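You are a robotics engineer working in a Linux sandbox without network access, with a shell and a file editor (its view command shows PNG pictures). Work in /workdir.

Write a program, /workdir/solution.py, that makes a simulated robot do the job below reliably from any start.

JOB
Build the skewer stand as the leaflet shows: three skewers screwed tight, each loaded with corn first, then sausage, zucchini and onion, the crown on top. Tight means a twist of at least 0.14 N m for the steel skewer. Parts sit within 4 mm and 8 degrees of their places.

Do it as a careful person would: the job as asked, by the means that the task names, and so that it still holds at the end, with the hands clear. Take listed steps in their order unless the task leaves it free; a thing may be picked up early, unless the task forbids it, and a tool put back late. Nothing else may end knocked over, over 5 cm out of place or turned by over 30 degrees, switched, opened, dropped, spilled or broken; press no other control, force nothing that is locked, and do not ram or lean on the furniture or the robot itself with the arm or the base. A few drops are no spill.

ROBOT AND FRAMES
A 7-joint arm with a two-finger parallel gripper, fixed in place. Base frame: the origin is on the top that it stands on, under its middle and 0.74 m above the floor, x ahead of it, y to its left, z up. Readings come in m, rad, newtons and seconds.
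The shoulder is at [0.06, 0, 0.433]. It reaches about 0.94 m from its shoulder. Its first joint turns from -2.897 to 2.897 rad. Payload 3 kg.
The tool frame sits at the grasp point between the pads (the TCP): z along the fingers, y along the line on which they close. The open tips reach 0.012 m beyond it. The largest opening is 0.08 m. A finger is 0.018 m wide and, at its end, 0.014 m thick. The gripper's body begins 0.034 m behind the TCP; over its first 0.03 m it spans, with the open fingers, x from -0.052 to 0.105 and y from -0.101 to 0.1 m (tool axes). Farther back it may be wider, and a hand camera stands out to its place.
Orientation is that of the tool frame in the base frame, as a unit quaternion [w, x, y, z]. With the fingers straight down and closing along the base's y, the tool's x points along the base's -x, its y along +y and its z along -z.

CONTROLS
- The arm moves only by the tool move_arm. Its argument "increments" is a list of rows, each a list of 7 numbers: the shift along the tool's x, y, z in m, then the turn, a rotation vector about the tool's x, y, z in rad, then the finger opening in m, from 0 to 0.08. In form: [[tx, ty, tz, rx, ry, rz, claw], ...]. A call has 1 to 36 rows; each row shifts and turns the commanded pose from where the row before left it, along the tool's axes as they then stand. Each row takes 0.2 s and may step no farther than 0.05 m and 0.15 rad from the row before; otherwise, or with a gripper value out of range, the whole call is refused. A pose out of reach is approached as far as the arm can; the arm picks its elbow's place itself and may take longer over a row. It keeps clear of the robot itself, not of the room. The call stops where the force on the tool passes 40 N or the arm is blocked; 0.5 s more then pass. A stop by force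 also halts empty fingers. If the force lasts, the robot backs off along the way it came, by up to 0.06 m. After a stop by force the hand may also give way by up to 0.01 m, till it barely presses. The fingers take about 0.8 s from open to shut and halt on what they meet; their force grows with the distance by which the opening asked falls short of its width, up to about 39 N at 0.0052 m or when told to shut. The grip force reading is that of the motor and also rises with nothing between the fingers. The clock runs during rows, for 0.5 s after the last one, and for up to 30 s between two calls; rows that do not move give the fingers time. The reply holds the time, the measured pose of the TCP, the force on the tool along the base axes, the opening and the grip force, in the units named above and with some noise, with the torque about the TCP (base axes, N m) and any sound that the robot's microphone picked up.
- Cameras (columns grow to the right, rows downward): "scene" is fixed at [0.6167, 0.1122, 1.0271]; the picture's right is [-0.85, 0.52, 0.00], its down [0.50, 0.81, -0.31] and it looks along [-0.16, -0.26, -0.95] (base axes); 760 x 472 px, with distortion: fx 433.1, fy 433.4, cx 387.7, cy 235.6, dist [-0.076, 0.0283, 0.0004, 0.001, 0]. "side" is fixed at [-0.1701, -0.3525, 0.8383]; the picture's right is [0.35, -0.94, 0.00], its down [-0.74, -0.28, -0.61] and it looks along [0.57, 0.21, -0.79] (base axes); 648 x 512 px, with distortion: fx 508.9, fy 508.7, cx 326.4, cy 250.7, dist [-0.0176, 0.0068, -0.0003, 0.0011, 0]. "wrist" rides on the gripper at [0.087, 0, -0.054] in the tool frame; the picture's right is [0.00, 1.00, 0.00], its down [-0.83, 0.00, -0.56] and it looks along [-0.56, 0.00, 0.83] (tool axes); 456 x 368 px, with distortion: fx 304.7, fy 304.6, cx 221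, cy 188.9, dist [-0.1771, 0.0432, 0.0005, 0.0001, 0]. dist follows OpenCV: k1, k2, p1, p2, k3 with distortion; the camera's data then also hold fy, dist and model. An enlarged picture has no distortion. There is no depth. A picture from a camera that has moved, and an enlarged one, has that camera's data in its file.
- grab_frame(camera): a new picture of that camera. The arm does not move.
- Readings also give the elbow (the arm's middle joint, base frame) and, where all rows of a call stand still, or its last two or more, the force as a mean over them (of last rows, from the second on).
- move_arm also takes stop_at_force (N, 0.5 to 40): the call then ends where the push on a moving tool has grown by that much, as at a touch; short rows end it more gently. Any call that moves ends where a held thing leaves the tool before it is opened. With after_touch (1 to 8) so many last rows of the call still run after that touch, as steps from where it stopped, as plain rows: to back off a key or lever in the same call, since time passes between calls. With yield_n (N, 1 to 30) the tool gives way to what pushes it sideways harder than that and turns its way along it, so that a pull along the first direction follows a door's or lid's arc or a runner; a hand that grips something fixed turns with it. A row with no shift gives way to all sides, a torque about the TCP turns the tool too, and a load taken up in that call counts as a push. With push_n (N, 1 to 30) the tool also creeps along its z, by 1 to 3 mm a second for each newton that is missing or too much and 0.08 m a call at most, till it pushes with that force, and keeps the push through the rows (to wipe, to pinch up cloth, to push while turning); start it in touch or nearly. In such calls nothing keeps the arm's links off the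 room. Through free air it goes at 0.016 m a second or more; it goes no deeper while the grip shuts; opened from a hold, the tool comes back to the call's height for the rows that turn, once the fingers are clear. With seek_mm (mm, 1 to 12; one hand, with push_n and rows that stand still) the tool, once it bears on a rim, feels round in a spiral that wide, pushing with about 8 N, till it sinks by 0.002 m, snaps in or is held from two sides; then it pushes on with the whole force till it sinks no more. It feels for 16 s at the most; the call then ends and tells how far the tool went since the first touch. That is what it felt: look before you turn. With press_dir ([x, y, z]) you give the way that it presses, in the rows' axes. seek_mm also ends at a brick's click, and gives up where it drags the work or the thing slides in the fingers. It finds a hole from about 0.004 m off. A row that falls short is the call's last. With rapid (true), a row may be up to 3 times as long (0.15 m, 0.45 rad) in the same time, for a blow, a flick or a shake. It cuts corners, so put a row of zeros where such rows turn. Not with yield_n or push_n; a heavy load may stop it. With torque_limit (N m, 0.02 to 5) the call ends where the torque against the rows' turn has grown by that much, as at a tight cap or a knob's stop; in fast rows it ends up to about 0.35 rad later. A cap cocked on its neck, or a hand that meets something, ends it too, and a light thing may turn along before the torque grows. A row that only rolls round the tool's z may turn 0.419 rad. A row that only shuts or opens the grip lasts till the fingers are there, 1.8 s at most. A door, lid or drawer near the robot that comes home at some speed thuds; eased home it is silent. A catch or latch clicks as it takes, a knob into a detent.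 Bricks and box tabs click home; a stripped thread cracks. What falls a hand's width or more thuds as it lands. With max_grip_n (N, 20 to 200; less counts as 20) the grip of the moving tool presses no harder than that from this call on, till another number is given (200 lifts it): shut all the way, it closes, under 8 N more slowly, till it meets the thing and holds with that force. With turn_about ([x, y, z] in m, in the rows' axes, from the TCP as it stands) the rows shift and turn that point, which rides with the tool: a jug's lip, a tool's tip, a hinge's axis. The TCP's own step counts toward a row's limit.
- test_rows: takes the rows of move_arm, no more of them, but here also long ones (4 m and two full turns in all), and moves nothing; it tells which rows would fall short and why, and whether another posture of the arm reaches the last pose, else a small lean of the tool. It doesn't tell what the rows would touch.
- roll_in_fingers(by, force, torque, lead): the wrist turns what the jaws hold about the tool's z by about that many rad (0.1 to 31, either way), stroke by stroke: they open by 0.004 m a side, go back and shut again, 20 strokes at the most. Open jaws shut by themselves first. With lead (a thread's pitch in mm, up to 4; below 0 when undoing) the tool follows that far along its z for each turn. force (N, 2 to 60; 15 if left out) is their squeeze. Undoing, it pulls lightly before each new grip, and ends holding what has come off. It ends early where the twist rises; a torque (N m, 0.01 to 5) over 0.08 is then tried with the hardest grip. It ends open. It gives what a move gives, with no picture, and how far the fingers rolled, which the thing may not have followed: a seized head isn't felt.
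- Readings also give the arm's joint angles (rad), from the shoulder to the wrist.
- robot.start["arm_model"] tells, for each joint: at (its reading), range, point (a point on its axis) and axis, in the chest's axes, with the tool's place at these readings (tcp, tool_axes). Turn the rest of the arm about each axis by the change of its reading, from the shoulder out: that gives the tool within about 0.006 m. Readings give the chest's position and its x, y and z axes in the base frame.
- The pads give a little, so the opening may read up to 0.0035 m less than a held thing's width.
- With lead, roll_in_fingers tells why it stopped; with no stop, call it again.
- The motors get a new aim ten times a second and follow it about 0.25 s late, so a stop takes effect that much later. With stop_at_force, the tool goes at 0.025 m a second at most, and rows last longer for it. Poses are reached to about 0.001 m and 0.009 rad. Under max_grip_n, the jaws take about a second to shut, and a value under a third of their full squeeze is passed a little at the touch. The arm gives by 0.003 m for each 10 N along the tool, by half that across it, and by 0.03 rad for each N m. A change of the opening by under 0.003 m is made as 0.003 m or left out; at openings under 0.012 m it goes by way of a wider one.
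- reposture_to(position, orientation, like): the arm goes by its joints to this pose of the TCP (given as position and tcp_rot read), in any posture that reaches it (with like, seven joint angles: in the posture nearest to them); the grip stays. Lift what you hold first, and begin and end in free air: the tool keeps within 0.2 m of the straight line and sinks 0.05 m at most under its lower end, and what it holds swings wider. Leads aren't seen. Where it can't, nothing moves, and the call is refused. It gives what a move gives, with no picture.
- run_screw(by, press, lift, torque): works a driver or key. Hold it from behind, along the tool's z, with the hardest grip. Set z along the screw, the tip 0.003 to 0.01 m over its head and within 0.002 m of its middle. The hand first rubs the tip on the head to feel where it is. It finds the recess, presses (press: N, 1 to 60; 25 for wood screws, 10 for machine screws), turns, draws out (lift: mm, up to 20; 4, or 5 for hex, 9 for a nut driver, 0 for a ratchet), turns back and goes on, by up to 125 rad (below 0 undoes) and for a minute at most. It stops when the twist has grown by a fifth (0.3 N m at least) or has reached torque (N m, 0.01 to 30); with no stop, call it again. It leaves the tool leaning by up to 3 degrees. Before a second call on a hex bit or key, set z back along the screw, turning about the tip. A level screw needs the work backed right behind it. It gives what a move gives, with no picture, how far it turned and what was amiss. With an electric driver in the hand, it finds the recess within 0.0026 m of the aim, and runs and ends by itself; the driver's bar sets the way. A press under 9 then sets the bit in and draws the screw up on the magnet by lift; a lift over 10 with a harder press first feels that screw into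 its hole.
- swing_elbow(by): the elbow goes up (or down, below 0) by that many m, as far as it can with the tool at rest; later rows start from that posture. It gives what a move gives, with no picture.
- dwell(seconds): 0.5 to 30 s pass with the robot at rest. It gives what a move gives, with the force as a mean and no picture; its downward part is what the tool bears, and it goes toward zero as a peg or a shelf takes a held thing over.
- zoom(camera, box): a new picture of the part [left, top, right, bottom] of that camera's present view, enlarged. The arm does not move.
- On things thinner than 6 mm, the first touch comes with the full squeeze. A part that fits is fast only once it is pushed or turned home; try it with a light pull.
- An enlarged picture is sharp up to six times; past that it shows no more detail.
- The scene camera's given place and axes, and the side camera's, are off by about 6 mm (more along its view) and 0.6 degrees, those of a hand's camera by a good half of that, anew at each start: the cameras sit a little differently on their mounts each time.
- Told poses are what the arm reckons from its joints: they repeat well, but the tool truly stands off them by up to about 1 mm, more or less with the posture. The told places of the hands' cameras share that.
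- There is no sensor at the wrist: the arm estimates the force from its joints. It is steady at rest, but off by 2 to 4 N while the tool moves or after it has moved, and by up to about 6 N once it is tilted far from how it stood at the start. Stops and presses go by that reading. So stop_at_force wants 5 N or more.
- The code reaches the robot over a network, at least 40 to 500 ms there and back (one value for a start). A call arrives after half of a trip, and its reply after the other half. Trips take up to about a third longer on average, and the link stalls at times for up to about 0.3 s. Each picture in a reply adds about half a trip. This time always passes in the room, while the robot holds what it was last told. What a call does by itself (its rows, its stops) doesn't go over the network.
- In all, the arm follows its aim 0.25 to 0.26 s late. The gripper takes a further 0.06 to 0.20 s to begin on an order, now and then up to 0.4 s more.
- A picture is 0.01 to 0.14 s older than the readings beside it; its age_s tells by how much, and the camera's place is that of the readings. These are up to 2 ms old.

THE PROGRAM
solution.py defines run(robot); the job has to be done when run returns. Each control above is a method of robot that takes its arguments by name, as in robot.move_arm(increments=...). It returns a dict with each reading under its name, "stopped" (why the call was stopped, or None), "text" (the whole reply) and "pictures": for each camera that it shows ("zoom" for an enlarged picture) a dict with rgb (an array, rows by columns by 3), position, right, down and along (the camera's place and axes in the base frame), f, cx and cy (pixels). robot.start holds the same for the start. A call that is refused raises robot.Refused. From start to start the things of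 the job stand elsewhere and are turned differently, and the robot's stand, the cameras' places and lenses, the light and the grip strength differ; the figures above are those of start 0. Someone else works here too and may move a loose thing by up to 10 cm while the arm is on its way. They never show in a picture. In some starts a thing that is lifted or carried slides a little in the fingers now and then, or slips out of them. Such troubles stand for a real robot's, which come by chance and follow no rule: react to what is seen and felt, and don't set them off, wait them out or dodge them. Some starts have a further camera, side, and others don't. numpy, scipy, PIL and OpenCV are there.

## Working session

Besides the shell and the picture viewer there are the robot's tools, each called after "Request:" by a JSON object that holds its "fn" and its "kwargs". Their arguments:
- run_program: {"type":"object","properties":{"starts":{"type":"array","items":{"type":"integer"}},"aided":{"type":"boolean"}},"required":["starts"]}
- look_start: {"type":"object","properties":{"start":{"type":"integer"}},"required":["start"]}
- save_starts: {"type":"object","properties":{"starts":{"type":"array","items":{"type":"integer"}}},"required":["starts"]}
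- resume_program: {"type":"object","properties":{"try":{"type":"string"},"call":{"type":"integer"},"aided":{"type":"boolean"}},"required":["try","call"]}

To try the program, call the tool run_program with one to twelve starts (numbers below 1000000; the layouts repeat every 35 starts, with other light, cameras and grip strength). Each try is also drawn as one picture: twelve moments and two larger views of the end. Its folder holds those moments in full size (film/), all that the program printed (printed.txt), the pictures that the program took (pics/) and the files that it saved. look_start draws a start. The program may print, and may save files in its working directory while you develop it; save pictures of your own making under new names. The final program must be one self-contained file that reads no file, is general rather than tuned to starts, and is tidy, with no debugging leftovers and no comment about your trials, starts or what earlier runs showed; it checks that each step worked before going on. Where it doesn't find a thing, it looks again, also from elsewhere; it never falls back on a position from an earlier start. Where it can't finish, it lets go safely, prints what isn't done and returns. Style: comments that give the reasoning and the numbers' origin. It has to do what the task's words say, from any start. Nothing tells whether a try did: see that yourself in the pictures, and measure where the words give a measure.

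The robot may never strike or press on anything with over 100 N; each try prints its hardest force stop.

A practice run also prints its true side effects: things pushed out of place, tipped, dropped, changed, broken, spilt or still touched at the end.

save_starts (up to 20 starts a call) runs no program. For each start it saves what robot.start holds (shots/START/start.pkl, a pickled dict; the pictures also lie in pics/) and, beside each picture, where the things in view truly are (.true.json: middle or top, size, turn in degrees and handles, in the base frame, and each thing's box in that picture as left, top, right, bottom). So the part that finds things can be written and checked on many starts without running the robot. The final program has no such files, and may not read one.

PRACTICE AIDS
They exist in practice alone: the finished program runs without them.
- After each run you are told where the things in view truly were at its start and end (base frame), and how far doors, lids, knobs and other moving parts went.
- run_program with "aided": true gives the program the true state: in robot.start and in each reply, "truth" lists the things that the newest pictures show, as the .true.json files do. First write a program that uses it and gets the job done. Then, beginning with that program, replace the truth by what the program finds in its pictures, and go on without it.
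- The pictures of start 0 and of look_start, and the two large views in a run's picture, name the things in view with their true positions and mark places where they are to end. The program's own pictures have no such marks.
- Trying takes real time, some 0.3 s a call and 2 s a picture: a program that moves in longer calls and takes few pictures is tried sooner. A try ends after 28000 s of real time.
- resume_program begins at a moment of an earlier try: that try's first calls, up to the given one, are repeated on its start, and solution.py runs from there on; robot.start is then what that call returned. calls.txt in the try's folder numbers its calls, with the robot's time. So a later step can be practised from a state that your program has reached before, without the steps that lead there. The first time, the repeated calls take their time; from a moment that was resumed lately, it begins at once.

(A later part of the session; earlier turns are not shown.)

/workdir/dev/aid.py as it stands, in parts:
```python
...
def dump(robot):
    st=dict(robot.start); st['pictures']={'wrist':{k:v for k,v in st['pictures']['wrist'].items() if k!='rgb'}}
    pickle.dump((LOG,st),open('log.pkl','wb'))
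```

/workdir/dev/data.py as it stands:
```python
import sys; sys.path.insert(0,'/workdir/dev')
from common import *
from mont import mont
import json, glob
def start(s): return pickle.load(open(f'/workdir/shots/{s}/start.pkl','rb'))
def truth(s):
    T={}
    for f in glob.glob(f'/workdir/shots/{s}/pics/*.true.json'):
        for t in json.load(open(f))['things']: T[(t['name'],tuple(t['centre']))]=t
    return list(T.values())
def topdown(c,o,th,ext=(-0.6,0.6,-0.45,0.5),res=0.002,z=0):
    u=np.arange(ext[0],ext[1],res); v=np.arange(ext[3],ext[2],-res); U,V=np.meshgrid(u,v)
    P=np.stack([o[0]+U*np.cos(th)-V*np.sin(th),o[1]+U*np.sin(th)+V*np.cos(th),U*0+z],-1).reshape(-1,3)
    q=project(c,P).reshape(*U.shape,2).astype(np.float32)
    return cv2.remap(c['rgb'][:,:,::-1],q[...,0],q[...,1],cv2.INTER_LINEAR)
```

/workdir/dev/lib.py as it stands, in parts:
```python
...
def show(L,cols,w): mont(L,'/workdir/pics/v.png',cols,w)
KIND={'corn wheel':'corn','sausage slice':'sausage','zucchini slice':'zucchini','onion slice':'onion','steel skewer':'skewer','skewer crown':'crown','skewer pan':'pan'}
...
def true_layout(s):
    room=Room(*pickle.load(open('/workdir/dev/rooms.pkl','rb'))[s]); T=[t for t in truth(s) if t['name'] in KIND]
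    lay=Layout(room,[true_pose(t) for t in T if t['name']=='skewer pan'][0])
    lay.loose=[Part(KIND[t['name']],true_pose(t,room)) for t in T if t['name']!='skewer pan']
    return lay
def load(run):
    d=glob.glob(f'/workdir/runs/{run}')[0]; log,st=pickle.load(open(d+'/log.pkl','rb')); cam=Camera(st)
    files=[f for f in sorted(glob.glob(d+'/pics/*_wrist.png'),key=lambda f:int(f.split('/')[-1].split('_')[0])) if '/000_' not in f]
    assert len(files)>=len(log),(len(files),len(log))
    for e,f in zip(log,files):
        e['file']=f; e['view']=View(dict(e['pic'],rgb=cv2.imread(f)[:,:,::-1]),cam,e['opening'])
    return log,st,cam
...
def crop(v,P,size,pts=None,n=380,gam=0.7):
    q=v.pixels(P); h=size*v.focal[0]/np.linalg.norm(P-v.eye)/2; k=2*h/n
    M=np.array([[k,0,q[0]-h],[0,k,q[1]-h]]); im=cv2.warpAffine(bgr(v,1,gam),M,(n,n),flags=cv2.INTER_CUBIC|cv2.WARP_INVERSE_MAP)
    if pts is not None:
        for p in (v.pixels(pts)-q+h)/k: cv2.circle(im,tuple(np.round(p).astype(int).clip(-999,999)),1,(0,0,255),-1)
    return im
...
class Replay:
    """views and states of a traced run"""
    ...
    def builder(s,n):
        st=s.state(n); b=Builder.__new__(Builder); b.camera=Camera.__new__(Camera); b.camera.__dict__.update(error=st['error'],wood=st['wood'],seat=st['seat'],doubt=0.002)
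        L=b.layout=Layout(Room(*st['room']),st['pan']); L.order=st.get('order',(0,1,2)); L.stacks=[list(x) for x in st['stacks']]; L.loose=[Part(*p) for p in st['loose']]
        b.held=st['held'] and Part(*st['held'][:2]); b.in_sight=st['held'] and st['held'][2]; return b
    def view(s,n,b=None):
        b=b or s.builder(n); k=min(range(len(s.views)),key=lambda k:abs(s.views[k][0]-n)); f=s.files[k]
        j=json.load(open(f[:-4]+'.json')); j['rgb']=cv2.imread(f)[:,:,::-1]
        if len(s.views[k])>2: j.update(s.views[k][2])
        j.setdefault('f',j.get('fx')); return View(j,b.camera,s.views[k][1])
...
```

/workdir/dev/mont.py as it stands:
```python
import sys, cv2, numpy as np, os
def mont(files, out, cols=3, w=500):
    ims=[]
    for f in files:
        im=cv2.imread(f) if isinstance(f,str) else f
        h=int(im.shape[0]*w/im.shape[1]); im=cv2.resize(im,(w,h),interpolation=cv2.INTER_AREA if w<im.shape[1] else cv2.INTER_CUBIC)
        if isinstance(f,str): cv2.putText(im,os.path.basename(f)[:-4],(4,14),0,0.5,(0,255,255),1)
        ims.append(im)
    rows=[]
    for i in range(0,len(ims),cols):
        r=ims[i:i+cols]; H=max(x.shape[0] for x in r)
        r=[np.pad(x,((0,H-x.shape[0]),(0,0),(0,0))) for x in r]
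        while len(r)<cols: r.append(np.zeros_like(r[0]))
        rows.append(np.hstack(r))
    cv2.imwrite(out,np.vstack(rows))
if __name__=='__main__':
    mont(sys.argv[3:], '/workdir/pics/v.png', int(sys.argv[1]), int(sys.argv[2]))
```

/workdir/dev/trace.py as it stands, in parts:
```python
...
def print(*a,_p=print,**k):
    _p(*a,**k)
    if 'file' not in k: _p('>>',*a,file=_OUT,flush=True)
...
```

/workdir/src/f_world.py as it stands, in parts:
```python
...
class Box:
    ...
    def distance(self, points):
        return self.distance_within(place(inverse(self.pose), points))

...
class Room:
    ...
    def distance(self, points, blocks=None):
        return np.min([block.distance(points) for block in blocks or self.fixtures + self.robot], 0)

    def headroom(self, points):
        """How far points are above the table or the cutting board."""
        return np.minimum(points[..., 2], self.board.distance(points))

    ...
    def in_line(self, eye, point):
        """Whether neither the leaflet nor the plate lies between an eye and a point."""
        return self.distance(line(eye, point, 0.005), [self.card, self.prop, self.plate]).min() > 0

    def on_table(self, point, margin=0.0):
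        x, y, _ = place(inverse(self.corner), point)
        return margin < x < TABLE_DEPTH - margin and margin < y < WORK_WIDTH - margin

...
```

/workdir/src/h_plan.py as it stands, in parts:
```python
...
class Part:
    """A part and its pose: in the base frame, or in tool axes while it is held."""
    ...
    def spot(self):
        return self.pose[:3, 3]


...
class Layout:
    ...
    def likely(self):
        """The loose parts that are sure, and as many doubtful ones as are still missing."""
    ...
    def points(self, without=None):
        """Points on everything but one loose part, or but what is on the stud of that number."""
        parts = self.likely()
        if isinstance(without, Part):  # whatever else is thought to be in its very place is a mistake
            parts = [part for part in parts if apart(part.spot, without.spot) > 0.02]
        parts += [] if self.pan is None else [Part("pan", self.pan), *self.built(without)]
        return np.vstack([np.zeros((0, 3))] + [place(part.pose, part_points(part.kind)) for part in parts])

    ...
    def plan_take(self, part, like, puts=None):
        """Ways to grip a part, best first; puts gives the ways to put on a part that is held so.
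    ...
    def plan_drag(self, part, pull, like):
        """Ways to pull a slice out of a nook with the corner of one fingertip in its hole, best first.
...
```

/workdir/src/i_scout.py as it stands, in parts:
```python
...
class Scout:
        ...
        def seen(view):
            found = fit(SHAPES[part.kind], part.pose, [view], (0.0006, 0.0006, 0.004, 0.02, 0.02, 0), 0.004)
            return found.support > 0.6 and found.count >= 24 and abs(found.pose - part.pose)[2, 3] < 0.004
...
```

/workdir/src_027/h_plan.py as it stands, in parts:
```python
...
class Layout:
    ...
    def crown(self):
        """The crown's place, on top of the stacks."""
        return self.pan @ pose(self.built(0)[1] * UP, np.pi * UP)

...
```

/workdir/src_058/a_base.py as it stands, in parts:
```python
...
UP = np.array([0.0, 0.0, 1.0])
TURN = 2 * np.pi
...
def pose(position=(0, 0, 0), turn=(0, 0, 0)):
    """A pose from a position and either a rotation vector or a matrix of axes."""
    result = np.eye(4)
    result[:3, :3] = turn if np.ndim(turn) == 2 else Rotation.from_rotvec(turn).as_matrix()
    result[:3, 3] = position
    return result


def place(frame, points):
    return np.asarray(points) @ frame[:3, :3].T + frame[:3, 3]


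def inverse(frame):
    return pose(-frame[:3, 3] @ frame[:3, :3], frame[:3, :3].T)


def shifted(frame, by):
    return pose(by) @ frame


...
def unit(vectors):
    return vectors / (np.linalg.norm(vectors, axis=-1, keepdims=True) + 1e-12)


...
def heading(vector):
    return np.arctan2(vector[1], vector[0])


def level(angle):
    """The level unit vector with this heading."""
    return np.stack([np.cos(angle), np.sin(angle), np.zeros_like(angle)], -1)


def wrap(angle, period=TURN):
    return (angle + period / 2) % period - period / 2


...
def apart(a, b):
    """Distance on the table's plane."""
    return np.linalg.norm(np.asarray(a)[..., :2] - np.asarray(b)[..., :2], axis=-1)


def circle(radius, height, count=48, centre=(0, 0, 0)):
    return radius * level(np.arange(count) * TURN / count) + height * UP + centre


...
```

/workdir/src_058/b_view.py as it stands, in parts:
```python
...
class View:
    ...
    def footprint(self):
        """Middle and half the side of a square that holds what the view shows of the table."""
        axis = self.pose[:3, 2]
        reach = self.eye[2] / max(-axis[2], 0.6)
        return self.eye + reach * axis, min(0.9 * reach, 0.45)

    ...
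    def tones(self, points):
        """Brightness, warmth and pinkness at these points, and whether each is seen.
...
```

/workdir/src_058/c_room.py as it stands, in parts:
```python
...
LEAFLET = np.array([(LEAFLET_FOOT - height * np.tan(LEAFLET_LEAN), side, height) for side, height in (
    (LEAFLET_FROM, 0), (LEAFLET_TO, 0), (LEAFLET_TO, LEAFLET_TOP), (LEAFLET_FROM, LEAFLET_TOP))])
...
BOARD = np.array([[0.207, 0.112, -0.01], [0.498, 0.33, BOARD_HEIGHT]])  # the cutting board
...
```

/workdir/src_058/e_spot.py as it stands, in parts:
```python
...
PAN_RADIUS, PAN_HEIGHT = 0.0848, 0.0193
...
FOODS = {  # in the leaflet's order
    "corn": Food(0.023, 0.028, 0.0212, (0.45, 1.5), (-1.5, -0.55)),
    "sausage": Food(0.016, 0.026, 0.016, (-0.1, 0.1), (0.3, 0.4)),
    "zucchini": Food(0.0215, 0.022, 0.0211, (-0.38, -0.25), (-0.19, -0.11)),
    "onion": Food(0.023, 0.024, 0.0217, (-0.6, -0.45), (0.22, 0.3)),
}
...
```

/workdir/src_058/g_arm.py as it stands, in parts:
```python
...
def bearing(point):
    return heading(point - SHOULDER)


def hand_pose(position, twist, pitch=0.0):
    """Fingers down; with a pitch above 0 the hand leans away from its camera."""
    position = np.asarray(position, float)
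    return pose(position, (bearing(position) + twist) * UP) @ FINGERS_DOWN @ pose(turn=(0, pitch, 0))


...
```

View /workdir/pics/v.png

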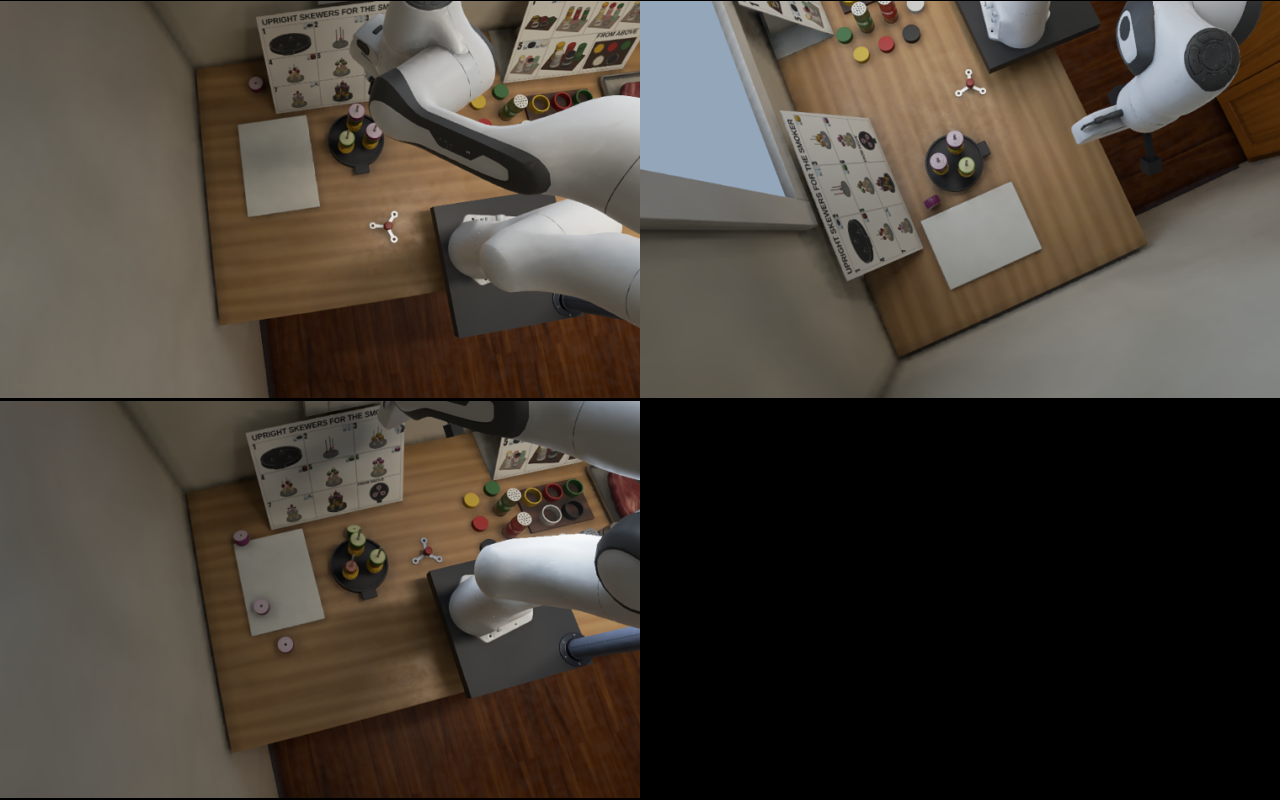

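```bash
cd /workdir && cat > dev/t87.py <<'E'
from lib import *
R=Replay('059_start65'); b=R.builder(10**6); L=b.layout; like=hand_pose((0.4,0,0.21),0); TL=true_layout(30)
C=inverse(L.room.corner)
print('corner',L.room.corner[:2,3],TL.room.corner[:2,3],'leaflet',place(C,L.room.frames[0][:3,3]),place(inverse(TL.room.corner),TL.room.frames[0][:3,3]),'board',place(C,L.room.frames[1][:3,3]),place(inverse(TL.room.corner),TL.room.frames[1][:3,3]))
for p in L.loose: print(p.kind,p.spot,place(C,p.spot),p.belief)
part=[p for p in L.likely() if p.kind=='onion'][0]
others=cKDTree(L.points(part))
for length,angle in product((0.03,0.06,0.09),bearing(part.spot)+np.radians(np.arange(90,271,22.5))):
    rims=np.vstack([circle(0.023,0.005,16,part.spot+share*length*level(angle)) for share in (0.4,0.7,1)])
    pull=length*level(angle); moved=Part('onion',shifted(part.pose,pull)); T=copy(L); T.loose=[moved if o is part else o for o in L.loose]
    ok=np.ptp(L.room.headroom(rims))<0.001; d=L.room.distance(rims).min()
    print(length,(C[:3,:3]@pull).round(3),ok,'%.1f'%(d*1e3),[(round(p.gap*1e3),round(p.merit*1e3)) for p in T.plan_take(moved,like)[:1]] if d>0 else '', [(round(p.gap*1e3),round(p.merit*1e3)) for p in L.plan_drag(part,pull,like)[:1]] if d>0 else '')
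E
cd dev; OMP_NUM_THREADS=1 python3 t87.py; grep -h "pull" ../runs/0[45]*_start30/printed.txt
```

```text
corner [ 0.7762 -0.6905] [ 0.7796 -0.707 ] leaflet [ 0.0003 -0.0031  0.    ] [0.0006 0.0081 0.    ] board [0.002  0.0039 0.    ] [0.0129 0.0067 0.    ]
crown [ 0.2598 -0.1023  0.    ] [0.5862 0.5187 0.    ] 1.0
crown [ 0.6058 -0.5094  0.    ] [0.1805 0.171  0.    ] 0.5808080455789728
crown [ 0.5968 -0.5739  0.    ] [0.1159 0.1798 0.    ] 1.0
zucchini [ 0.2935 -0.119   0.    ] [0.5697 0.4849 0.    ] 0.012686593365065968
crown [ 0.2598 -0.1263  0.    ] [0.5622 0.5186 0.    ] 0.08017382523465907
onion [ 0.5868 -0.5982  0.    ] [0.0916 0.1897 0.    ] 1.0
zucchini [ 0.3212 -0.1374  0.    ] [0.5513 0.4571 0.    ] 0.17774464954528335
skewer [ 0.318  -0.2776  0.    ] [0.4111 0.4598 0.    ] 0.005943998694419861
zucchini [ 0.4978 -0.6744  0.    ] [0.015  0.2784 0.    ] 0.28887421218341347
0.03 [ 0.02  -0.022  0.   ] True 67.6 [] []
0.03 [ 0.027 -0.013  0.   ] True 57.7 [(7, -7)] []
0.03 [ 0.03  -0.002  0.   ] True 48.0 [(3, -7)] []
0.03 [0.028 0.01  0.   ] True 42.8 [] [(8, -4)]
0.03 [0.022 0.02  0.   ] True 42.4 [] [(7, -7)]
0.03 [0.013 0.027 0.   ] True 48.1 [] []
0.03 [0.002 0.03  0.   ] True 52.3 [] []
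0.03 [-0.01   0.028  0.   ] True 53.9 [] []
0.03 [-0.02   0.022  0.   ] True 53.7 [] []
0.06 [ 0.04  -0.045  0.   ] True 67.9 [] []
0.06 [ 0.054 -0.026  0.   ] True 55.1 [(3, -3)] []
0.06 [ 0.06  -0.004  0.   ] True 32.6 [(5, 0)] []
0.06 [0.057 0.02  0.   ] True 16.6 [(3, -2)] [(7, -8)]
0.06 [0.045 0.04  0.   ] True 18.9 [] []
0.06 [0.026 0.054 0.   ] True 28.3 [] []
0.06 [0.004 0.06  0.   ] True 22.4 [] []
0.06 [-0.02   0.057  0.   ] True 25.6 [] []
0.06 [-0.04   0.045  0.   ] True 33.8 [] []
0.09 [ 0.06  -0.067  0.   ] True 70.0 [(12, 6)] []
0.09 [ 0.081 -0.039  0.   ] True 55.4 [(18, 9)] []
0.09 [ 0.09  -0.005  0.   ] True 27.7 [(5, 5)] []
0.09 [0.085 0.029 0.   ] True -1.6  
0.09 [0.067 0.06  0.   ] True -1.4  
0.09 [0.039 0.081 0.   ] True 1.3 [] []
0.09 [0.005 0.09  0.   ] True -7.6  
0.09 [-0.029  0.085  0.   ] True -2.8  
0.09 [-0.06   0.067  0.   ] True 13.9 [] []
pull onion [0.0393 0.0809 0.    ]
```

```bash
cd /workdir && cat dev/data.py | head -30; cat > dev/t88.py <<'E'
from lib import *
for f in sorted(glob.glob('/workdir/runs/05[6-9]*/states.pkl')):
    s=int(f.split('start')[1].split('/')[0]); S=pickle.load(open(f,'rb'))[0]; st=S[max(S)]
    corner,leaf,board=st['room']; T=truth(s%35)
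    t=[t for t in T if t['name']=='leaflet']; est=place(leaf,LEAFLET.mean(0))
    out=''
    if t:
        t=min(t,key=lambda t:apart(t['centre'],est)); out='leaflet %s yaw %.1f'%(((np.array(t['centre'])-est)@corner[:3,:3]*1e3).round(0)[:2],np.degrees(wrap(np.radians(t['yaw'])-heading(leaf[:3,0]),TURN/8)))
    t=[t for t in T if 'board' in t['name']]; est=place(board,BOARD.mean(0))
    if t: t=min(t,key=lambda t:apart(t['centre'],est)); out+=' board %s'%(((np.array(t['centre'])-est)@corner[:3,:3]*1e3).round(0)[:2])
    print(f.split('/')[-2],out)
print(sorted({t['name'] for s in range(35) for t in truth(s)}))
E
cd dev; OMP_NUM_THREADS=1 python3 t88.py
```

```text
import sys; sys.path.insert(0,'/workdir/dev')
from common import *
from mont import mont
import json, glob
def start(s): return pickle.load(open(f'/workdir/shots/{s}/start.pkl','rb'))
def truth(s):
    T={}
    for f in glob.glob(f'/workdir/shots/{s}/pics/*.true.json'):
        for t in json.load(open(f))['things']: T[(t['name'],tuple(t['centre']))]=t
    return list(T.values())
def topdown(c,o,th,ext=(-0.6,0.6,-0.45,0.5),res=0.002,z=0):
    u=np.arange(ext[0],ext[1],res); v=np.arange(ext[3],ext[2],-res); U,V=np.meshgrid(u,v)
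    P=np.stack([o[0]+U*np.cos(th)-V*np.sin(th),o[1]+U*np.sin(th)+V*np.cos(th),U*0+z],-1).reshape(-1,3)
    q=project(c,P).reshape(*U.shape,2).astype(np.float32)
    return cv2.remap(c['rgb'][:,:,::-1],q[...,0],q[...,1],cv2.INTER_LINEAR)Traceback (most recent call last):
  File "/workdir/dev/t88.py", line 3, in <module>
    s=int(f.split('start')[1].split('/')[0]); S=pickle.load(open(f,'rb'))[0]; st=S[max(S)]
                                                                                   ~~~^^^
ValueError: max() iterable argument is empty
```

```bash
cd /workdir/dev; sed -i 's/; st=S\[max(S)\]/\n    if not S: continue\n    st=S[max(S)]/' t88.py; OMP_NUM_THREADS=1 python3 t88.py
```

```text
057_start23 
057_start28 
057_start35 
057_start43 
057_start45 
057_start46 
058_start51 
058_start52 
058_start53 
058_start54 
058_start55 
058_start56 
058_start57 
058_start58 
058_start59 
058_start60 
058_start61 
058_start62 
059_start63 
059_start64 
059_start65 
059_start66 
059_start67 
059_start68 
059_start69 
059_start70 
059_start71 
059_start93 
059_start94 
059_start97 
['corn wheel', 'onion slice', 'sausage slice', 'skewer crown', 'skewer pan', 'steel skewer', 'zucchini slice']
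```

```bash
cd /workdir && cat > dev/t88.py <<'E'
from lib import *
names=set(); LF={}
runs=[]
for f in sorted(glob.glob('/workdir/runs/0[4-5]*/states.pkl')):
    s=int(f.split('start')[1].split('/')[0]); d=pickle.load(open(f,'rb'))
    if not d[0] or len(d)<3: continue
    runs.append((f.split('/')[-2],s,d[0][max(d[0])]['room']))
    for c in d[2]:
        for t in (c[10] if len(c)>10 and c[10] else []):
            names.add(t['name'])
            if t['name'] not in KIND: LF.setdefault(s%35,{})[t['name'],tuple(t['centre'])]=t
print(names); pickle.dump(LF,open('/workdir/dev/others.pkl','wb'))
E=[]
for name,s,(corner,leaf,board) in runs:
    T=list(LF.get(s%35,{}).values()); out=''
    t=[t for t in T if t['name']=='leaflet']; est=place(leaf,LEAFLET.mean(0))
    if t:
        t=min(t,key=lambda t:apart(t['centre'],est)); e=((np.array(t['centre'])-est)@corner[:3,:3]*1e3).round(0)[:2]; out='leaflet %s yaw %.1f'%(e,np.degrees(wrap(np.radians(t['yaw'])-heading(leaf[:3,0]),TURN/8)))
    t=[t for t in T if 'board' in t['name']]; est=place(board,BOARD.mean(0))
    if t: t=min(t,key=lambda t:apart(t['centre'],est)); out+=' board %s'%(((np.array(t['centre'])-est)@corner[:3,:3]*1e3).round(0)[:2])
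    if out and name>'045': print(name,out)
E
cd dev; OMP_NUM_THREADS=1 python3 t88.py
```

```text
{'sausage slice', 'onion slice', 'skewer pan', 'skewer crown', 'steel skewer', 'white prep board', 'black shaker lid', 'corn wheel', 'leaflet', 'zucchini slice'}
059_start67 leaflet [-19.   2.] yaw 0.1 board [-1. -0.]
```

```bash
cd /workdir && cat > dev/t89.py <<'E'
from lib import *
LF=pickle.load(open('others.pkl','rb')); print({s:list(v) for s,v in LF.items()})
by={}
for f in sorted(glob.glob('/workdir/runs/0[3-5]*/states.pkl')):
    s=int(f.split('start')[1].split('/')[0]); d=pickle.load(open(f,'rb'))
    if not d[0]: continue
    st=d[0][max(d[0])]
    by.setdefault(s%35,{})[s]=st['room']
for l in sorted(by):
    ref=true_layout(l).room; R=ref.corner[:3,:3]; out=[]
    for s,(c,lf,b) in by[l].items():
        d=lambda A,B,p:((place(A,p)-place(B,p))@R*1e3)[:2]
        out.append('%3d: wall %3.0f leaf %3.0f %3.0f board %3.0f %3.0f'%(s,d(c,ref.corner,(0.4,0,0))[1],*d(lf,ref.frames[0],LEAFLET[0]),*d(b,ref.frames[1],BOARD.mean(0))))
    print('%2d'%l,' | '.join(out))
E
cd dev; OMP_NUM_THREADS=1 python3 t89.py
```

```text
{32: [('white prep board', (0.505, -0.335, 0.005)), ('leaflet', (0.28, -0.594, 0.133)), ('black shaker lid', (-0.14, -0.28, 0.009))]}
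 0  35: wall  -3 leaf  -2   2 board   1  -2 |  70: wall  -5 leaf  -4   1 board  -1  -3
 1   1: wall   1 leaf  -1  -3 board  -4  -2 |  36: wall   3 leaf  -1  -1 board  -3  -0 |  71: wall   1 leaf  -1  -4 board  -3  -2
 2  37: wall   4 leaf  -1   2 board  -1   1
 3  38: wall   1 leaf   4   0 board   4   3
 4  39: wall   7 leaf  -5  -2 board  -3   7
 7  42: wall  -9 leaf   5 -15 board   1 -12
 8  43: wall   2 leaf   5  -3 board   7   2
10  45: wall  -8 leaf  -6 -11 board  -2  -3
11  46: wall   6 leaf  11  -9 board   7   1
15  15: wall   7 leaf   7  -4 board  -2   2 |  50: wall   8 leaf   4  -1 board  -5   3
16  16: wall   3 leaf   4  -0 board   3   0 |  51: wall   1 leaf   6  -1 board   4   1
17  17: wall  -5 leaf  -3   1 board  -5  -7 |  52: wall  -8 leaf  -3   0 board  -4  -7
18  18: wall   9 leaf -12  -7 board -14   2 |  53: wall  10 leaf -11  -7 board -13   2
19  54: wall   0 leaf  -3   5 board  -4   2
20  20: wall   6 leaf  15   1 board   8   3 |  55: wall   3 leaf  16   0 board   8   3
21  21: wall  24 leaf  -8   5 board  -7  18 |  56: wall  20 leaf -10   7 board -11  17
22  22: wall -20 leaf  -1 -34 board  -3 -24 |  57: wall -20 leaf  -1 -34 board  -2 -25
23  23: wall   3 leaf   5   0 board   8   7 |  58: wall   3 leaf   7   2 board   9   8 |  93: wall   4 leaf   7   1 board  11   8
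24  59: wall -11 leaf  -1  -3 board  -1  -5 |  94: wall  -7 leaf  -3   0 board  -2  -4
25  25: wall   9 leaf  -1  -6 board  -1   6 |  60: wall   8 leaf  -2 -10 board   0   5
26  61: wall  14 leaf -12   5 board  -6   9
27  27: wall   3 leaf  -9  -9 board -11  -2 |  62: wall   3 leaf -10  -7 board -13  -2 |  97: wall   4 leaf  -9  -8 board -12  -2
28  28: wall  21 leaf   5   8 board   5  19 |  63: wall  21 leaf   7   7 board   8  20
29  64: wall  -3 leaf   4 -12 board   2  -7
30  30: wall   2 leaf  17  -7 board   6  -1 |  65: wall   1 leaf  17  -9 board   6  -0
31  31: wall  14 leaf   3   6 board   9  18 |  66: wall  15 leaf   2   7 board   8  17
32  32: wall   3 leaf -14  -4 board -17  -3 |  67: wall   1 leaf -12  -8 board -15  -5
33  33: wall   4 leaf  -1  -4 board  -1   4 |  68: wall   8 leaf   1  -6 board   1   4
34  34: wall   2 leaf  -2   2 board  -3   2 |  69: wall   4 leaf  -1   2 board  -1   3
```

```bash
cd /workdir && cp dev/rooms.pkl dev/rooms_old.pkl && cat > dev/t90.py <<'E'
from lib import *
rooms=pickle.load(open('rooms_old.pkl','rb')); got={}
for f in sorted(glob.glob('/workdir/runs/0[2-5]*/states.pkl')):
    s=int(f.split('start')[1].split('/')[0]); d=pickle.load(open(f,'rb'))
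    if d[0]: rooms[s%35]=d[0][max(d[0])]['room']; got[s%35]=f.split('/')[-2]
pickle.dump(rooms,open('rooms.pkl','wb')); print(got,[s for s in range(35) if s not in got])
E
cat > dev/t91.py <<'E'
from lib import *
rows=[]
for d in sorted(glob.glob('/workdir/runs/05[89]_*'))[int(sys.argv[1])::2]:
    name=d.split('/')[-1]; s=int(name.split('start')[1]); R=Replay(name); TL=true_layout(s%35); crown=[p for p in TL.loose if p.kind=='crown'][0]
    b=R.builder(10**6); b.layout.stacks=[[],[],[]]
    for n,*_ in R.views[:-12:3]:
        v=R.view(n,b)
        for one in spot(v,'crown',*v.footprint()):
            top=place(one.pose,0.03*UP)
            if not (b.layout.room.on_table(top,0.01) and b.layout.room.in_line(v.eye,top) and apart(top,b.layout.pan[:3,3])>PAN_RADIUS): continue
            t=v.tones(np.vstack([circle(0.003,0,8,top),circle(0.006,0,12,top)]))
            rows.append((name,n,apart(top,crown.spot)<0.02,one.score,np.median(t.warm),np.median(t.pink),np.linalg.norm(v.eye-top),top))
pickle.dump(rows,open(f'/tmp/cr{sys.argv[1]}.pkl','wb'))
E
cd dev; export OMP_NUM_THREADS=1; python3 t90.py; (python3 t91.py 0 & python3 t91.py 1; wait); python3 - <<'E'
import pickle,numpy as np
np.set_printoptions(precision=2,suppress=True,linewidth=200)
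r=pickle.load(open('/tmp/cr0.pkl','rb'))+pickle.load(open('/tmp/cr1.pkl','rb'))
for ok in (True,False):
    a=np.array([x[3:7] for x in r if x[2]==ok]); print(ok,len(a)); print(np.percentile(a,[0,2,10,25,50,75,90,98,100],axis=0).T)
print([(x[0][4:],x[1],np.array(x[3:7]),x[7][:2]) for x in r if not x[2] and x[4]>0.0][:40])
E
```

```text
{0: '059_start70', 2: '046_start37', 3: '046_start38', 5: '029_start5', 10: '057_start45', 4: '046_start39', 7: '046_start42', 8: '057_start43', 14: '029_start14', 26: '058_start61', 29: '059_start64', 11: '057_start46', 19: '058_start54', 24: '059_start94', 1: '059_start71', 12: '029_start12', 13: '029_start13', 15: '046_start50', 6: '029_start6', 9: '029_start9', 16: '058_start51', 17: '058_start52', 18: '058_start53', 20: '058_start55', 21: '058_start56', 22: '058_start57', 23: '059_start93', 25: '058_start60', 27: '059_start97', 28: '059_start63', 30: '059_start65', 31: '059_start66', 32: '059_start67', 33: '059_start68', 34: '059_start69'} []
True 299
[[ 0.31  0.34  0.43  0.63  0.77  0.93  0.99  1.    1.  ]
 [-0.09 -0.06  0.07  0.15  0.27  0.37  0.46  0.75  0.94]
 [ 0.54  0.57  0.68  0.73  0.81  0.89  0.94  1.    1.01]
 [ 0.14  0.24  0.26  0.29  0.36  0.45  0.54  0.58  0.61]]
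False 485
[[ 0.3   0.3   0.31  0.33  0.36  0.44  0.52  0.58  0.77]
 [-0.5  -0.38 -0.32 -0.28 -0.18  0.07  0.76  0.93  1.29]
 [ 0.16  0.35  0.39  0.52  1.12  1.39  1.57  1.76  1.87]
 [ 0.04  0.09  0.25  0.29  0.34  0.42  0.52  0.68  0.74]]
[('start51', 35, array([0.35, 0.35, 0.38, 0.32]), array([0.36, 0.47])), ('start51', 459, array([0.43, 0.66, 0.8 , 0.37]), array([0.25, 0.12])), ('start53', 33, array([0.77, 0.36, 0.39, 0.34]), array([ 0.42, -0.25])), ('start53', 159, array([0.72, 0.27, 0.39, 0.3 ]), array([ 0.42, -0.25])), ('start53', 215, array([0.39, 0.87, 0.92, 0.27]), array([ 0.1 , -0.29])), ('start53', 295, array([0.71, 0.26, 0.38, 0.3 ]), array([ 0.42, -0.25])), ('start53', 326, array([0.54, 0.35, 0.39, 0.33]), array([ 0.42, -0.25])), ('start53', 440, array([0.37, 0.27, 0.38, 0.33]), array([ 0.44, -0.3 ])), ('start55', 415, array([0.34, 0.76, 0.74, 0.36]), array([ 0.08, -0.23])), ('start57', 13, array([0.43, 0.24, 0.4 , 0.63]), array([0.58, 0.27])), ('start57', 140, array([0.33, 0.37, 0.42, 0.43]), array([0.68, 0.19])), ('start57', 176, array([0.37, 0.41, 0.4 , 0.43]), array([0.58, 0.26])), ('start57', 224, array([0.33, 0.38, 0.4 , 0.43]), array([0.68, 0.19])), ('start57', 233, array([0.3 , 0.75, 0.86, 0.26]), array([ 0.31, -0.1 ])), ('start57', 302, array([0.57, 0.4 , 0.41, 0.37]), array([0.57, 0.27])), ('start57', 369, array([0.41, 0.05, 0.42, 0.1 ]), array([0.71, 0.06])), ('start57', 535, array([0.4 , 0.82, 0.81, 0.31]), array([ 0.32, -0.08])), ('start59', 210, array([0.33, 0.36, 0.38, 0.32]), array([ 0.43, -0.22])), ('start59', 346, array([0.34, 0.09, 0.55, 0.3 ]), array([ 0.27, -0.33])), ('start59', 416, array([0.31, 0.01, 0.37, 0.13]), array([ 0.45, -0.2 ])), ('start59', 522, array([0.33, 0.85, 0.75, 0.33]), array([ 0.12, -0.17])), ('start59', 639, array([0.65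, 0.93, 0.79, 0.32]), array([ 0.12, -0.16])), ('start59', 670, array([0.34, 0.84, 0.76, 0.33]), array([ 0.12, -0.17])), ('start61', 140, array([0.32, 1.01, 0.36, 0.45]), array([ 0.71, -0.27])), ('start61', 400, array([0.4 , 0.92, 0.8 , 0.3 ]), array([ 0.23, -0.23])), ('start61', 436, array([0.33, 0.12, 1.02, 0.28]), array([ 0.43, -0.08])), ('start61', 497, array([0.33, 0.07, 1.35, 0.3 ]), array([ 0.47, -0.41])), ('start65', 13, array([0.46, 0.02, 0.37, 0.64]), array([ 0.47, -0.34])), ('start65', 33, array([0.33, 0.76, 0.83, 0.38]), array([ 0.26, -0.13])), ('start65', 227, array([0.33, 0.87, 0.82, 0.38]), array([ 0.26, -0.12])), ('start65', 267, array([0.33, 0.42, 0.38, 0.42]), array([ 0.59, -0.38])), ('start65', 293, array([0.3 , 0.02, 1.43, 0.37]), array([ 0.6 , -0.49])), ('start65', 302, array([0.48, 0.01, 0.37, 0.32]), array([ 0.47, -0.33])), ('start65', 329, array([0.54, 0.02, 0.39, 0.26]), array([ 0.47, -0.33])), ('start65', 329, array([0.41, 0.68, 0.78, 0.4 ]), array([ 0.27, -0.13])), ('start65', 420, array([0.54, 0.76, 0.85, 0.43]), array([ 0.26, -0.13])), ('start65', 501, array([0.32, 0.82, 0.85, 0.38]), array([ 0.26, -0.12])), ('start67', 33, array([0.33, 0.61, 0.43, 0.38]), array([ 0.51, -0.4 ])), ('start67', 83, array([0.34, 0.74, 0.84, 0.38]), array([ 0.07, -0.23])), ('start67', 196, array([0.33, 0.68, 0.43, 0.45]), array([ 0.53, -0.48]))]
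```

```bash
cd /workdir && ls runs | sed 's/_start.*//' | uniq -c | awk '{printf "%s:%s ",$2,$1}'; echo; for d in runs/0[2-5]*; do if [ -f $d/trace.txt ]; then grep -A1 "! .*left the tool" $d/trace.txt | paste - - - | sed "s|^|$(basename $d) |" | sed 's/stopped in //; s/: the held thing left the tool//; s/ F \[.*>> Try/ /; s/failed.*//' | cut -c1-120; fi; done; echo; grep -h "has slipped\|has slid" runs/0[2-5]*/printed.txt | sed 's/.*failed: //' | sort | uniq -c
```

```text
003:1 004:1 005:1 006:1 007:1 008:1 009:1 010:1 011:1 012:1 013:4 014:12 015:1 016:5 017:1 018:1 019:1 020:4 021:1 022:8 023:4 024:1 025:1 026:1 027:8 028:1 029:8 030:1 031:1 032:1 033:1 034:1 035:1 036:8 037:1 038:1 039:1 040:1 041:1 042:1 043:8 044:1 045:1 046:12 047:1 048:1 049:1 050:1 051:1 052:1 053:1 054:1 055:1 056:1 057:6 058:12 059:12 
020_start0 119/289   ! row 9 z 0.1529 ing again: stopped in row 9: the held thing left the tool; the commanded pose is n
022_start3 173/388   ! row 4 z 0.1946 ing again: stopped in row 4: the held thing left the tool; the commanded pose is n
022_start4 453/978   ! row 6 z 0.2083 ing again: stopped in row 6: the held thing left the tool; the commanded pose is n
022_start4 517/1080   ! row 4 z 0.1146 ing again: stopped in row 4: the held thing left the tool; the commanded pose is 
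022_start8 234/564   ! row 6 heard: thud z 0.2102 ing again: stopped in row 6: the held thing left the tool; the command
027_start2 660/1271   ! row 6 heard: thud z 0.2098 ing again: stopped in row 6: the held thing left the tool; the comman
029_start14 289/726   ! row 6 z 0.1805  1 to put corn on skewer 1 
036_start17 313/633   ! row 5 z 0.1691  1 to put corn on skewer 3 
036_start17 544/961   ! row 6 z 0.1869  1 to put onion on skewer 3 
036_start18 67/96   ! row 4 z 0.1921  1 to screw on skewer 1 
043_start15 94/220   ! row 10 z 0.1525  1 to screw on skewer 1 
043_start22 427/1095   ! row 4 z 0.122  1 to put corn on skewer 1 
046_start35 613/1203   ! row 8 heard: thud z 0.2109  1 to put onion on skewer 2 
046_start37 550/1026   ! row 4 z 0.1321  1 to put onion on skewer 3 
048_start45 240/522   ! row 1 z 0.0401 F [-0.8, -1.7, 1.7]	250/536   ! stopped in row 1: the held thing left the tool z 
048_start45 --	281/575   ! row 4 z 0.0353 F [-1.4, -0.2, -0.5]	285/580   ! stopped in row 1: the held thing left the too
048_start45 290/586   ! row 1 z 0.0341 F [0.3, 0.1, 0.4]	296/594   ! stopped in row 1: the held thing left the tool z 0.
048_start45 >> (-4, 33.5) -1 -> -2 o 27.0		
050_start45 355/661   ! row 4 z 0.0427 F [-0.8, -2.0, 2.0]	>> (0.13, 0.75, -6, 35.5) 0 -> -1 o 26.6	--
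050_start45 676/1047   ! row 1 z 0.0359 F [-1.5, -0.6, 1.8]	681/1053   ! stopped in row 2: touch z 0.0328 F [-1.2, -1.0,
050_start45 684/1057   ! row 1 z 0.0348 F [-1.8, -0.8, 1.7]	690/1064   ! stopped in row 4: the held thing left the tool 
050_start45 699/1076   ! row 1 z 0.0368 F [-3.0, -0.6, 2.9]	704/1082   ! stopped in row 1: the held thing left the tool 
050_start45 >> (0.13, 0.62, -6, 33) -7 -> None o 0.0		
058_start51 317/660   ! row 5 z 0.1679  1 to put corn on skewer 1 
058_start51 373/752   ! row 7 heard: thud z 0.2113  2 to put corn on skewer 2 
058_start51 622/1174   ! row 5 z 0.1523  1 to put the crown on 
058_start59 463/909   ! row 6 z 0.2058  1 to put sausage on skewer 1 
059_start66 461/856   ! row 5 heard: thud z 0.2112  1 to put onion on skewer 1 
059_start70 450/895   ! row 4 z 0.1309  1 to put zucchini on skewer 1 
059_start70 490/983   ! row 6 z 0.2099  2 to put zucchini on skewer 1 
059_start94 608/1133   ! row 5 z 0.1018  1 to put the crown on 
059_start97 135/231   ! row 4 z 0.1947  1 to screw on skewer 2 

      2 Trying again: the crown has slid in the fingers
      1 Trying again: the sausage has slid in the fingers
      1 Trying again: the skewer has slid in the fingers
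      9 the crown has slid in the fingers
      2 the onion has slid in the fingers
      1 the sausage has slid in the fingers
      3 the zucchini has slid in the fingers
```

```bash
cd /workdir && cat > dev/t92.py <<'E'
from lib import *
L=[]
for run,P,n0 in (('059_start66',(0.412,-0.425,0.022),461),('059_start70',(0.299,-0.324,0.021),490)):
    R=Replay(run); b=R.builder(10**6); P=np.array(P); c=[]
    for n,*_ in R.views:
        if n<n0: continue
        v=R.view(n,b)
        if v.tones(circle(0.025,0,8,P)).seen.all(): c.append((n,np.linalg.norm(v.eye-P),v))
    print(run,[(n,round(d,2)) for n,d,v in c])
    pick=c[:4]+sorted(c[4:],key=lambda x:x[1])[:4]
    L+=[crop(v,P,0.14,n=330) for n,d,v in pick]
show(L,4,330)
E
cd dev; python3 t92.py; grep -B3 -A12 -i "try\|again" ../runs/023_start26/printed.txt | cut -c1-160 | head -40
```

```text
059_start66 [(464, np.float64(0.31)), (467, np.float64(0.36)), (472, np.float64(0.39)), (484, np.float64(0.29)), (486, np.float64(0.32)), (488, np.float64(0.42)), (491, np.float64(0.31)), (495, np.float64(0.32)), (511, np.float64(0.32)), (519, np.float64(0.33)), (541, np.float64(0.25)), (544, np.float64(0.32)), (548, np.float64(0.28)), (557, np.float64(0.36)), (559, np.float64(0.33)), (577, np.float64(0.4)), (588, np.float64(0.42)), (591, np.float64(0.28)), (595, np.float64(0.32)), (616, np.float64(0.33)), (620, np.float64(0.39)), (622, np.float64(0.41)), (628, np.float64(0.53)), (631, np.float64(0.25)), (638, np.float64(0.28)), (642, np.float64(0.31)), (644, np.float64(0.36)), (646, np.float64(0.33)), (661, np.float64(0.28)), (663, np.float64(0.41)), (665, np.float64(0.39)), (681, np.float64(0.42)), (685, np.float64(0.28)), (689, np.float64(0.32)), (692, np.float64(0.39)), (694, np.float64(0.32)), (710, np.float64(0.33)), (713,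 np.float64(0.42)), (730, np.float64(0.39)), (734, np.float64(0.42)), (737, np.float64(0.28)), (741, np.float64(0.32)), (748, np.float64(0.39)), (750, np.float64(0.32)), (767, np.float64(0.33)), (769, np.float64(0.42)), (787, np.float64(0.39)), (794, np.float64(0.28)), (797, np.float64(0.39)), (799, np.float64(0.32)), (816, np.float64(0.33)), (818, np.float64(0.42)), (824, np.float64(0.53)), (828, np.float64(0.28)), (831, np.float64(0.32)), (835, np.float64(0.31)), (842, np.float64(0.36)), (844, np.float64(0.33)), (863, np.float64(0.39))]
059_start70 [(493, np.float64(0.31)), (496, np.float64(0.29)), (500, np.float64(0.31)), (504, np.float64(0.29)), (506, np.float64(0.14)), (510, np.float64(0.31)), (514, np.float64(0.29)), (561, np.float64(0.27)), (564, np.float64(0.27)), (566, np.float64(0.14)), (570, np.float64(0.27)), (582, np.float64(0.28)), (584, np.float64(0.15)), (588, np.float64(0.29)), (593, np.float64(0.31)), (604, np.float64(0.34)), (620, np.float64(0.36)), (625, np.float64(0.44)), (634, np.float64(0.27)), (636, np.float64(0.14)), (652, np.float64(0.34)), (669, np.float64(0.36)), (685, np.float64(0.27)), (687, np.float64(0.15)), (692, np.float64(0.31)), (696, np.float64(0.29)), (704, np.float64(0.34)), (720, np.float64(0.34)), (725, np.float64(0.44)), (733, np.float64(0.26)), (736, np.float64(0.28)), (738, np.float64(0.15)), (742, np.float64(0.31)), (746, np.float64(0.29)), (753, np.float64(0.34)), (769, np.float64(0.33)), (783, np.float64(0.27)), (785, np.float64(0.14)), (803, np.float64(0.34)), (820, np.float64(0.36)), (836, np.float64(0.27)), (838, np.float64(0.14)), (842, np.float64(0.29)), (846, np.float64(0.31)), (854, np.float64(0.34)), (870, np.float64(0.33)), (875, np.float64(0.44))]
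```

View /workdir/pics/v.png

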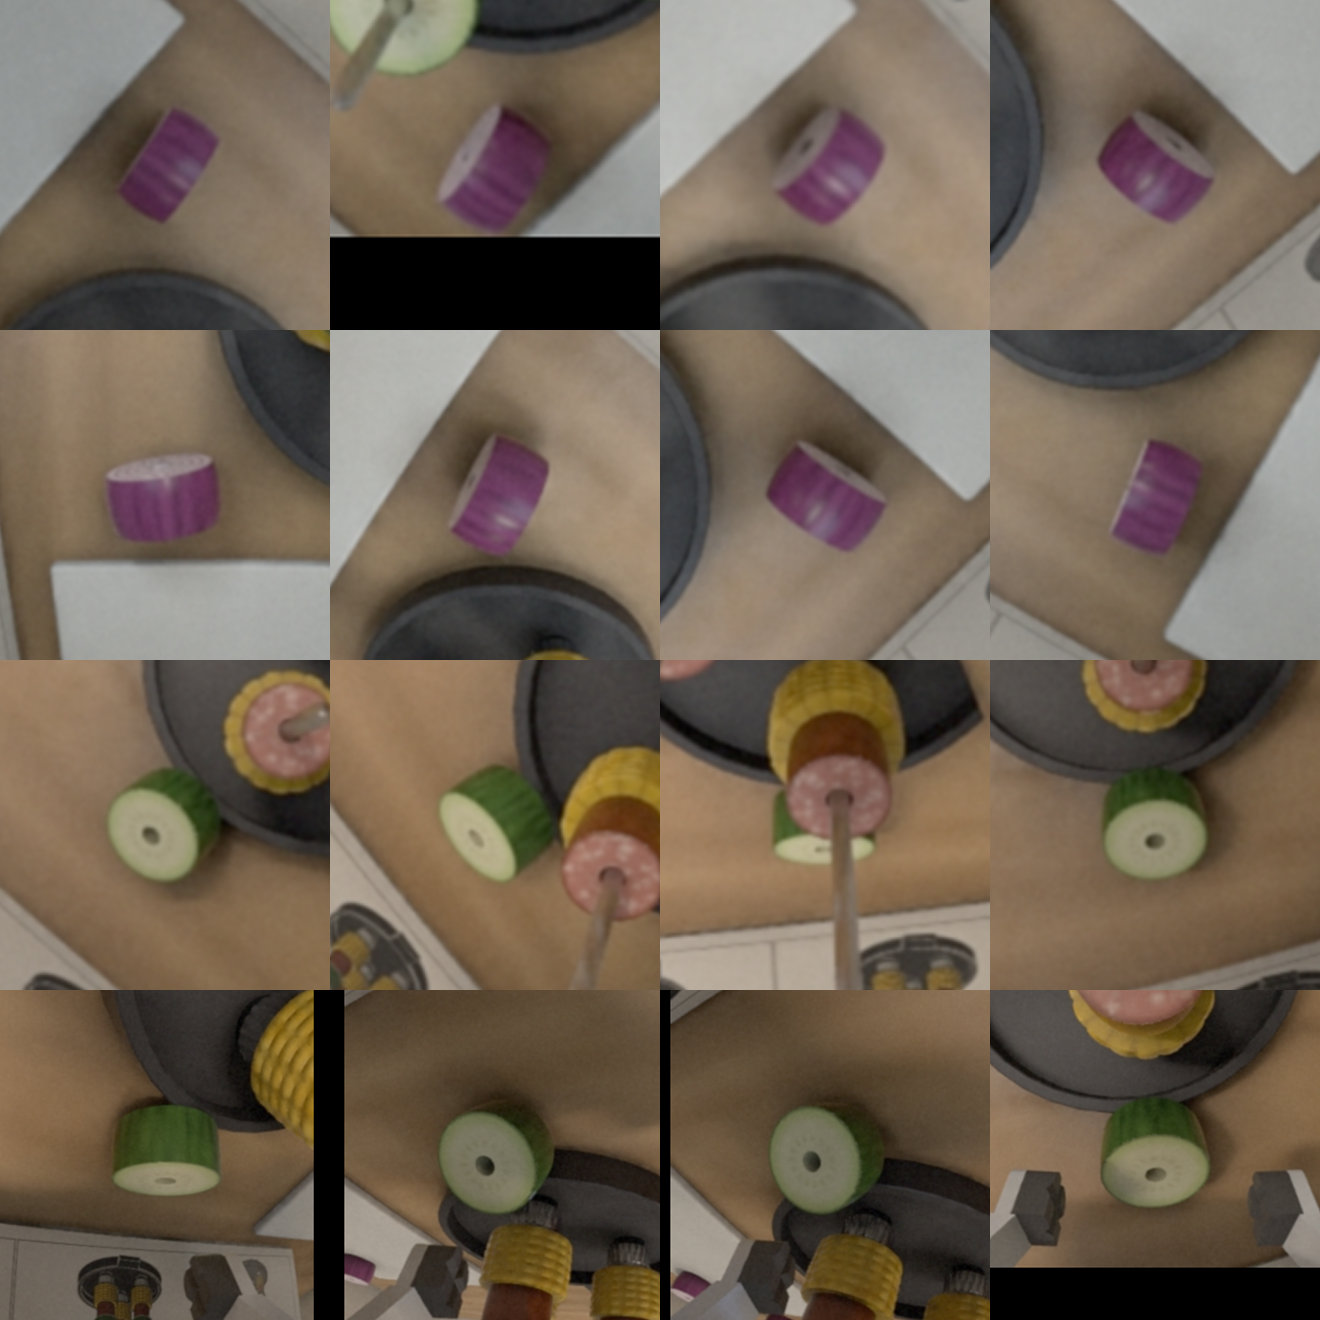

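```bash
cd /workdir && cat > dev/t93.py <<'E'
from lib import *
rows={k:[] for k in FOODS}; bg=[]
for d in sorted(glob.glob('/workdir/runs/05[89]_*')):
    name=d.split('/')[-1]; s=int(name.split('start')[1]); R=Replay(name); TL=true_layout(s%35)
    b=R.builder(10**6); per={k:[] for k in FOODS}
    for n,*_ in R.views[:16]:
        v=R.view(n,b)
        for p in TL.loose:
            if p.kind not in FOODS or np.linalg.norm(v.eye-p.spot)>0.5 or not TL.room.in_line(v.eye,p.spot+0.01*UP): continue
            f=FOODS[p.kind]; out=circle(1,0,24); pts=place(p.pose,f.radius*out+f.height/2*UP)
            c=(unit(v.eye-pts)*(out@p.pose[:3,:3].T)).sum(1); t=v.tones(pts); ok=(c>0.4)&t.seen
            per[p.kind]+=list(np.c_[t.warm,t.pink,t.bright][ok])
    for k in FOODS: rows[k]+=per[k]
    print(name[4:],*[np.median(per[k],axis=0)[:2].round(2) if per[k] else None for k in FOODS])
for k in FOODS: print(k,np.percentile(rows[k],[5,15,50,85,95],axis=0).T[:2].round(2).tolist())
E
cd dev; python3 t93.py
```

```text
start51 [ 0.71 -0.72] [0.4  0.31] [ 0.09 -1.02] [-0.17  1.3 ]
start52 [ 0.84 -0.77] [0.48 0.36] [ 0.28 -0.98] [-0.1   1.48]
start53 [ 0.82 -0.83] [0.53 0.27] [ 0.17 -1.08] [-0.32  1.21]
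start54 [ 0.82 -0.81] [0.76 0.29] [ 0.28 -1.17] [-0.27  1.28]
start55 [ 0.7  -0.72] [0.95 0.18] [ 0.12 -1.19] [-0.34  1.19]
start56 [ 0.73 -0.74] [0.94 0.28] [-0. -1.] [-0.19  1.36]
start57 [ 0.86 -0.85] [0.37 0.36] [ 0.12 -1.06] None
start58 [ 0.84 -0.79] [0.36 0.36] [ 0.12 -1.14] [-0.33  1.06]
start59 [ 0.78 -0.82] [0.23 0.34] [ 0.16 -1.23] [-0.04  1.14]
start60 [ 0.67 -0.72] [1.04 0.06] [-0.01 -0.99] [-0.32  1.21]
start61 [ 0.7  -0.74] [0.97 0.19] [-0.2  -0.99] [-0.16  1.41]
start62 [ 1.07 -0.95] [0.44 0.36] [ 0.08 -0.97] [-0.19  1.46]
start63 [ 0.92 -0.87] [0.39 0.33] [ 0.26 -1.11] [-0.36  1.  ]
start64 [ 0.75 -0.7 ] [0.89 0.19] [ 0.12 -0.98] [-0.22  1.2 ]
start65 [ 0.64 -0.72] [0.66 0.28] [-0.3  -0.81] [-0.32  1.22]
start66 [ 0.66 -0.69] [0.38 0.34] [ 0.19 -1.07] [-0.29  1.13]
start67 [ 0.93 -0.86] [0.7  0.37] [-0.04 -0.97] [-0.26  1.38]
start68 [ 0.78 -0.8 ] [0.94 0.09] [-0.39 -0.8 ] [-0.36  1.23]
start69 [ 0.63 -0.68] [1.06 0.1 ] [-0.32 -0.8 ] [-0.27  1.11]
start70 [ 0.74 -0.73] [0.81 0.27] [ 0.24 -1.12] [-0.22  1.53]
start71 [ 0.98 -0.92] [0.83 0.28] [-0.27 -0.78] [-0.31  1.18]
start93 [ 1.06 -0.97] [0.34 0.31] [ 0.22 -1.03] [-0.31  1.22]
start94 [ 0.85 -0.86] [0.36 0.37] [ 0.17 -1.19] [-0.08  1.4 ]
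start97 [ 0.76 -0.72] [0.4  0.36] [-0.23 -0.84] [-0.18  1.31]
corn [[0.5, 0.6, 0.78, 1.02, 1.22], [-1.05, -0.93, -0.77, -0.64, -0.55]]
sausage [[0.07, 0.23, 0.59, 1.05, 1.15], [0.05, 0.12, 0.31, 0.38, 0.43]]
zucchini [[-0.41, -0.32, 0.1, 0.3, 0.41], [-1.31, -1.23, -1.03, -0.75, -0.55]]
onion [[-0.4, -0.35, -0.25, -0.06, 0.07], [0.74, 0.94, 1.26, 1.54, 1.7]]
```

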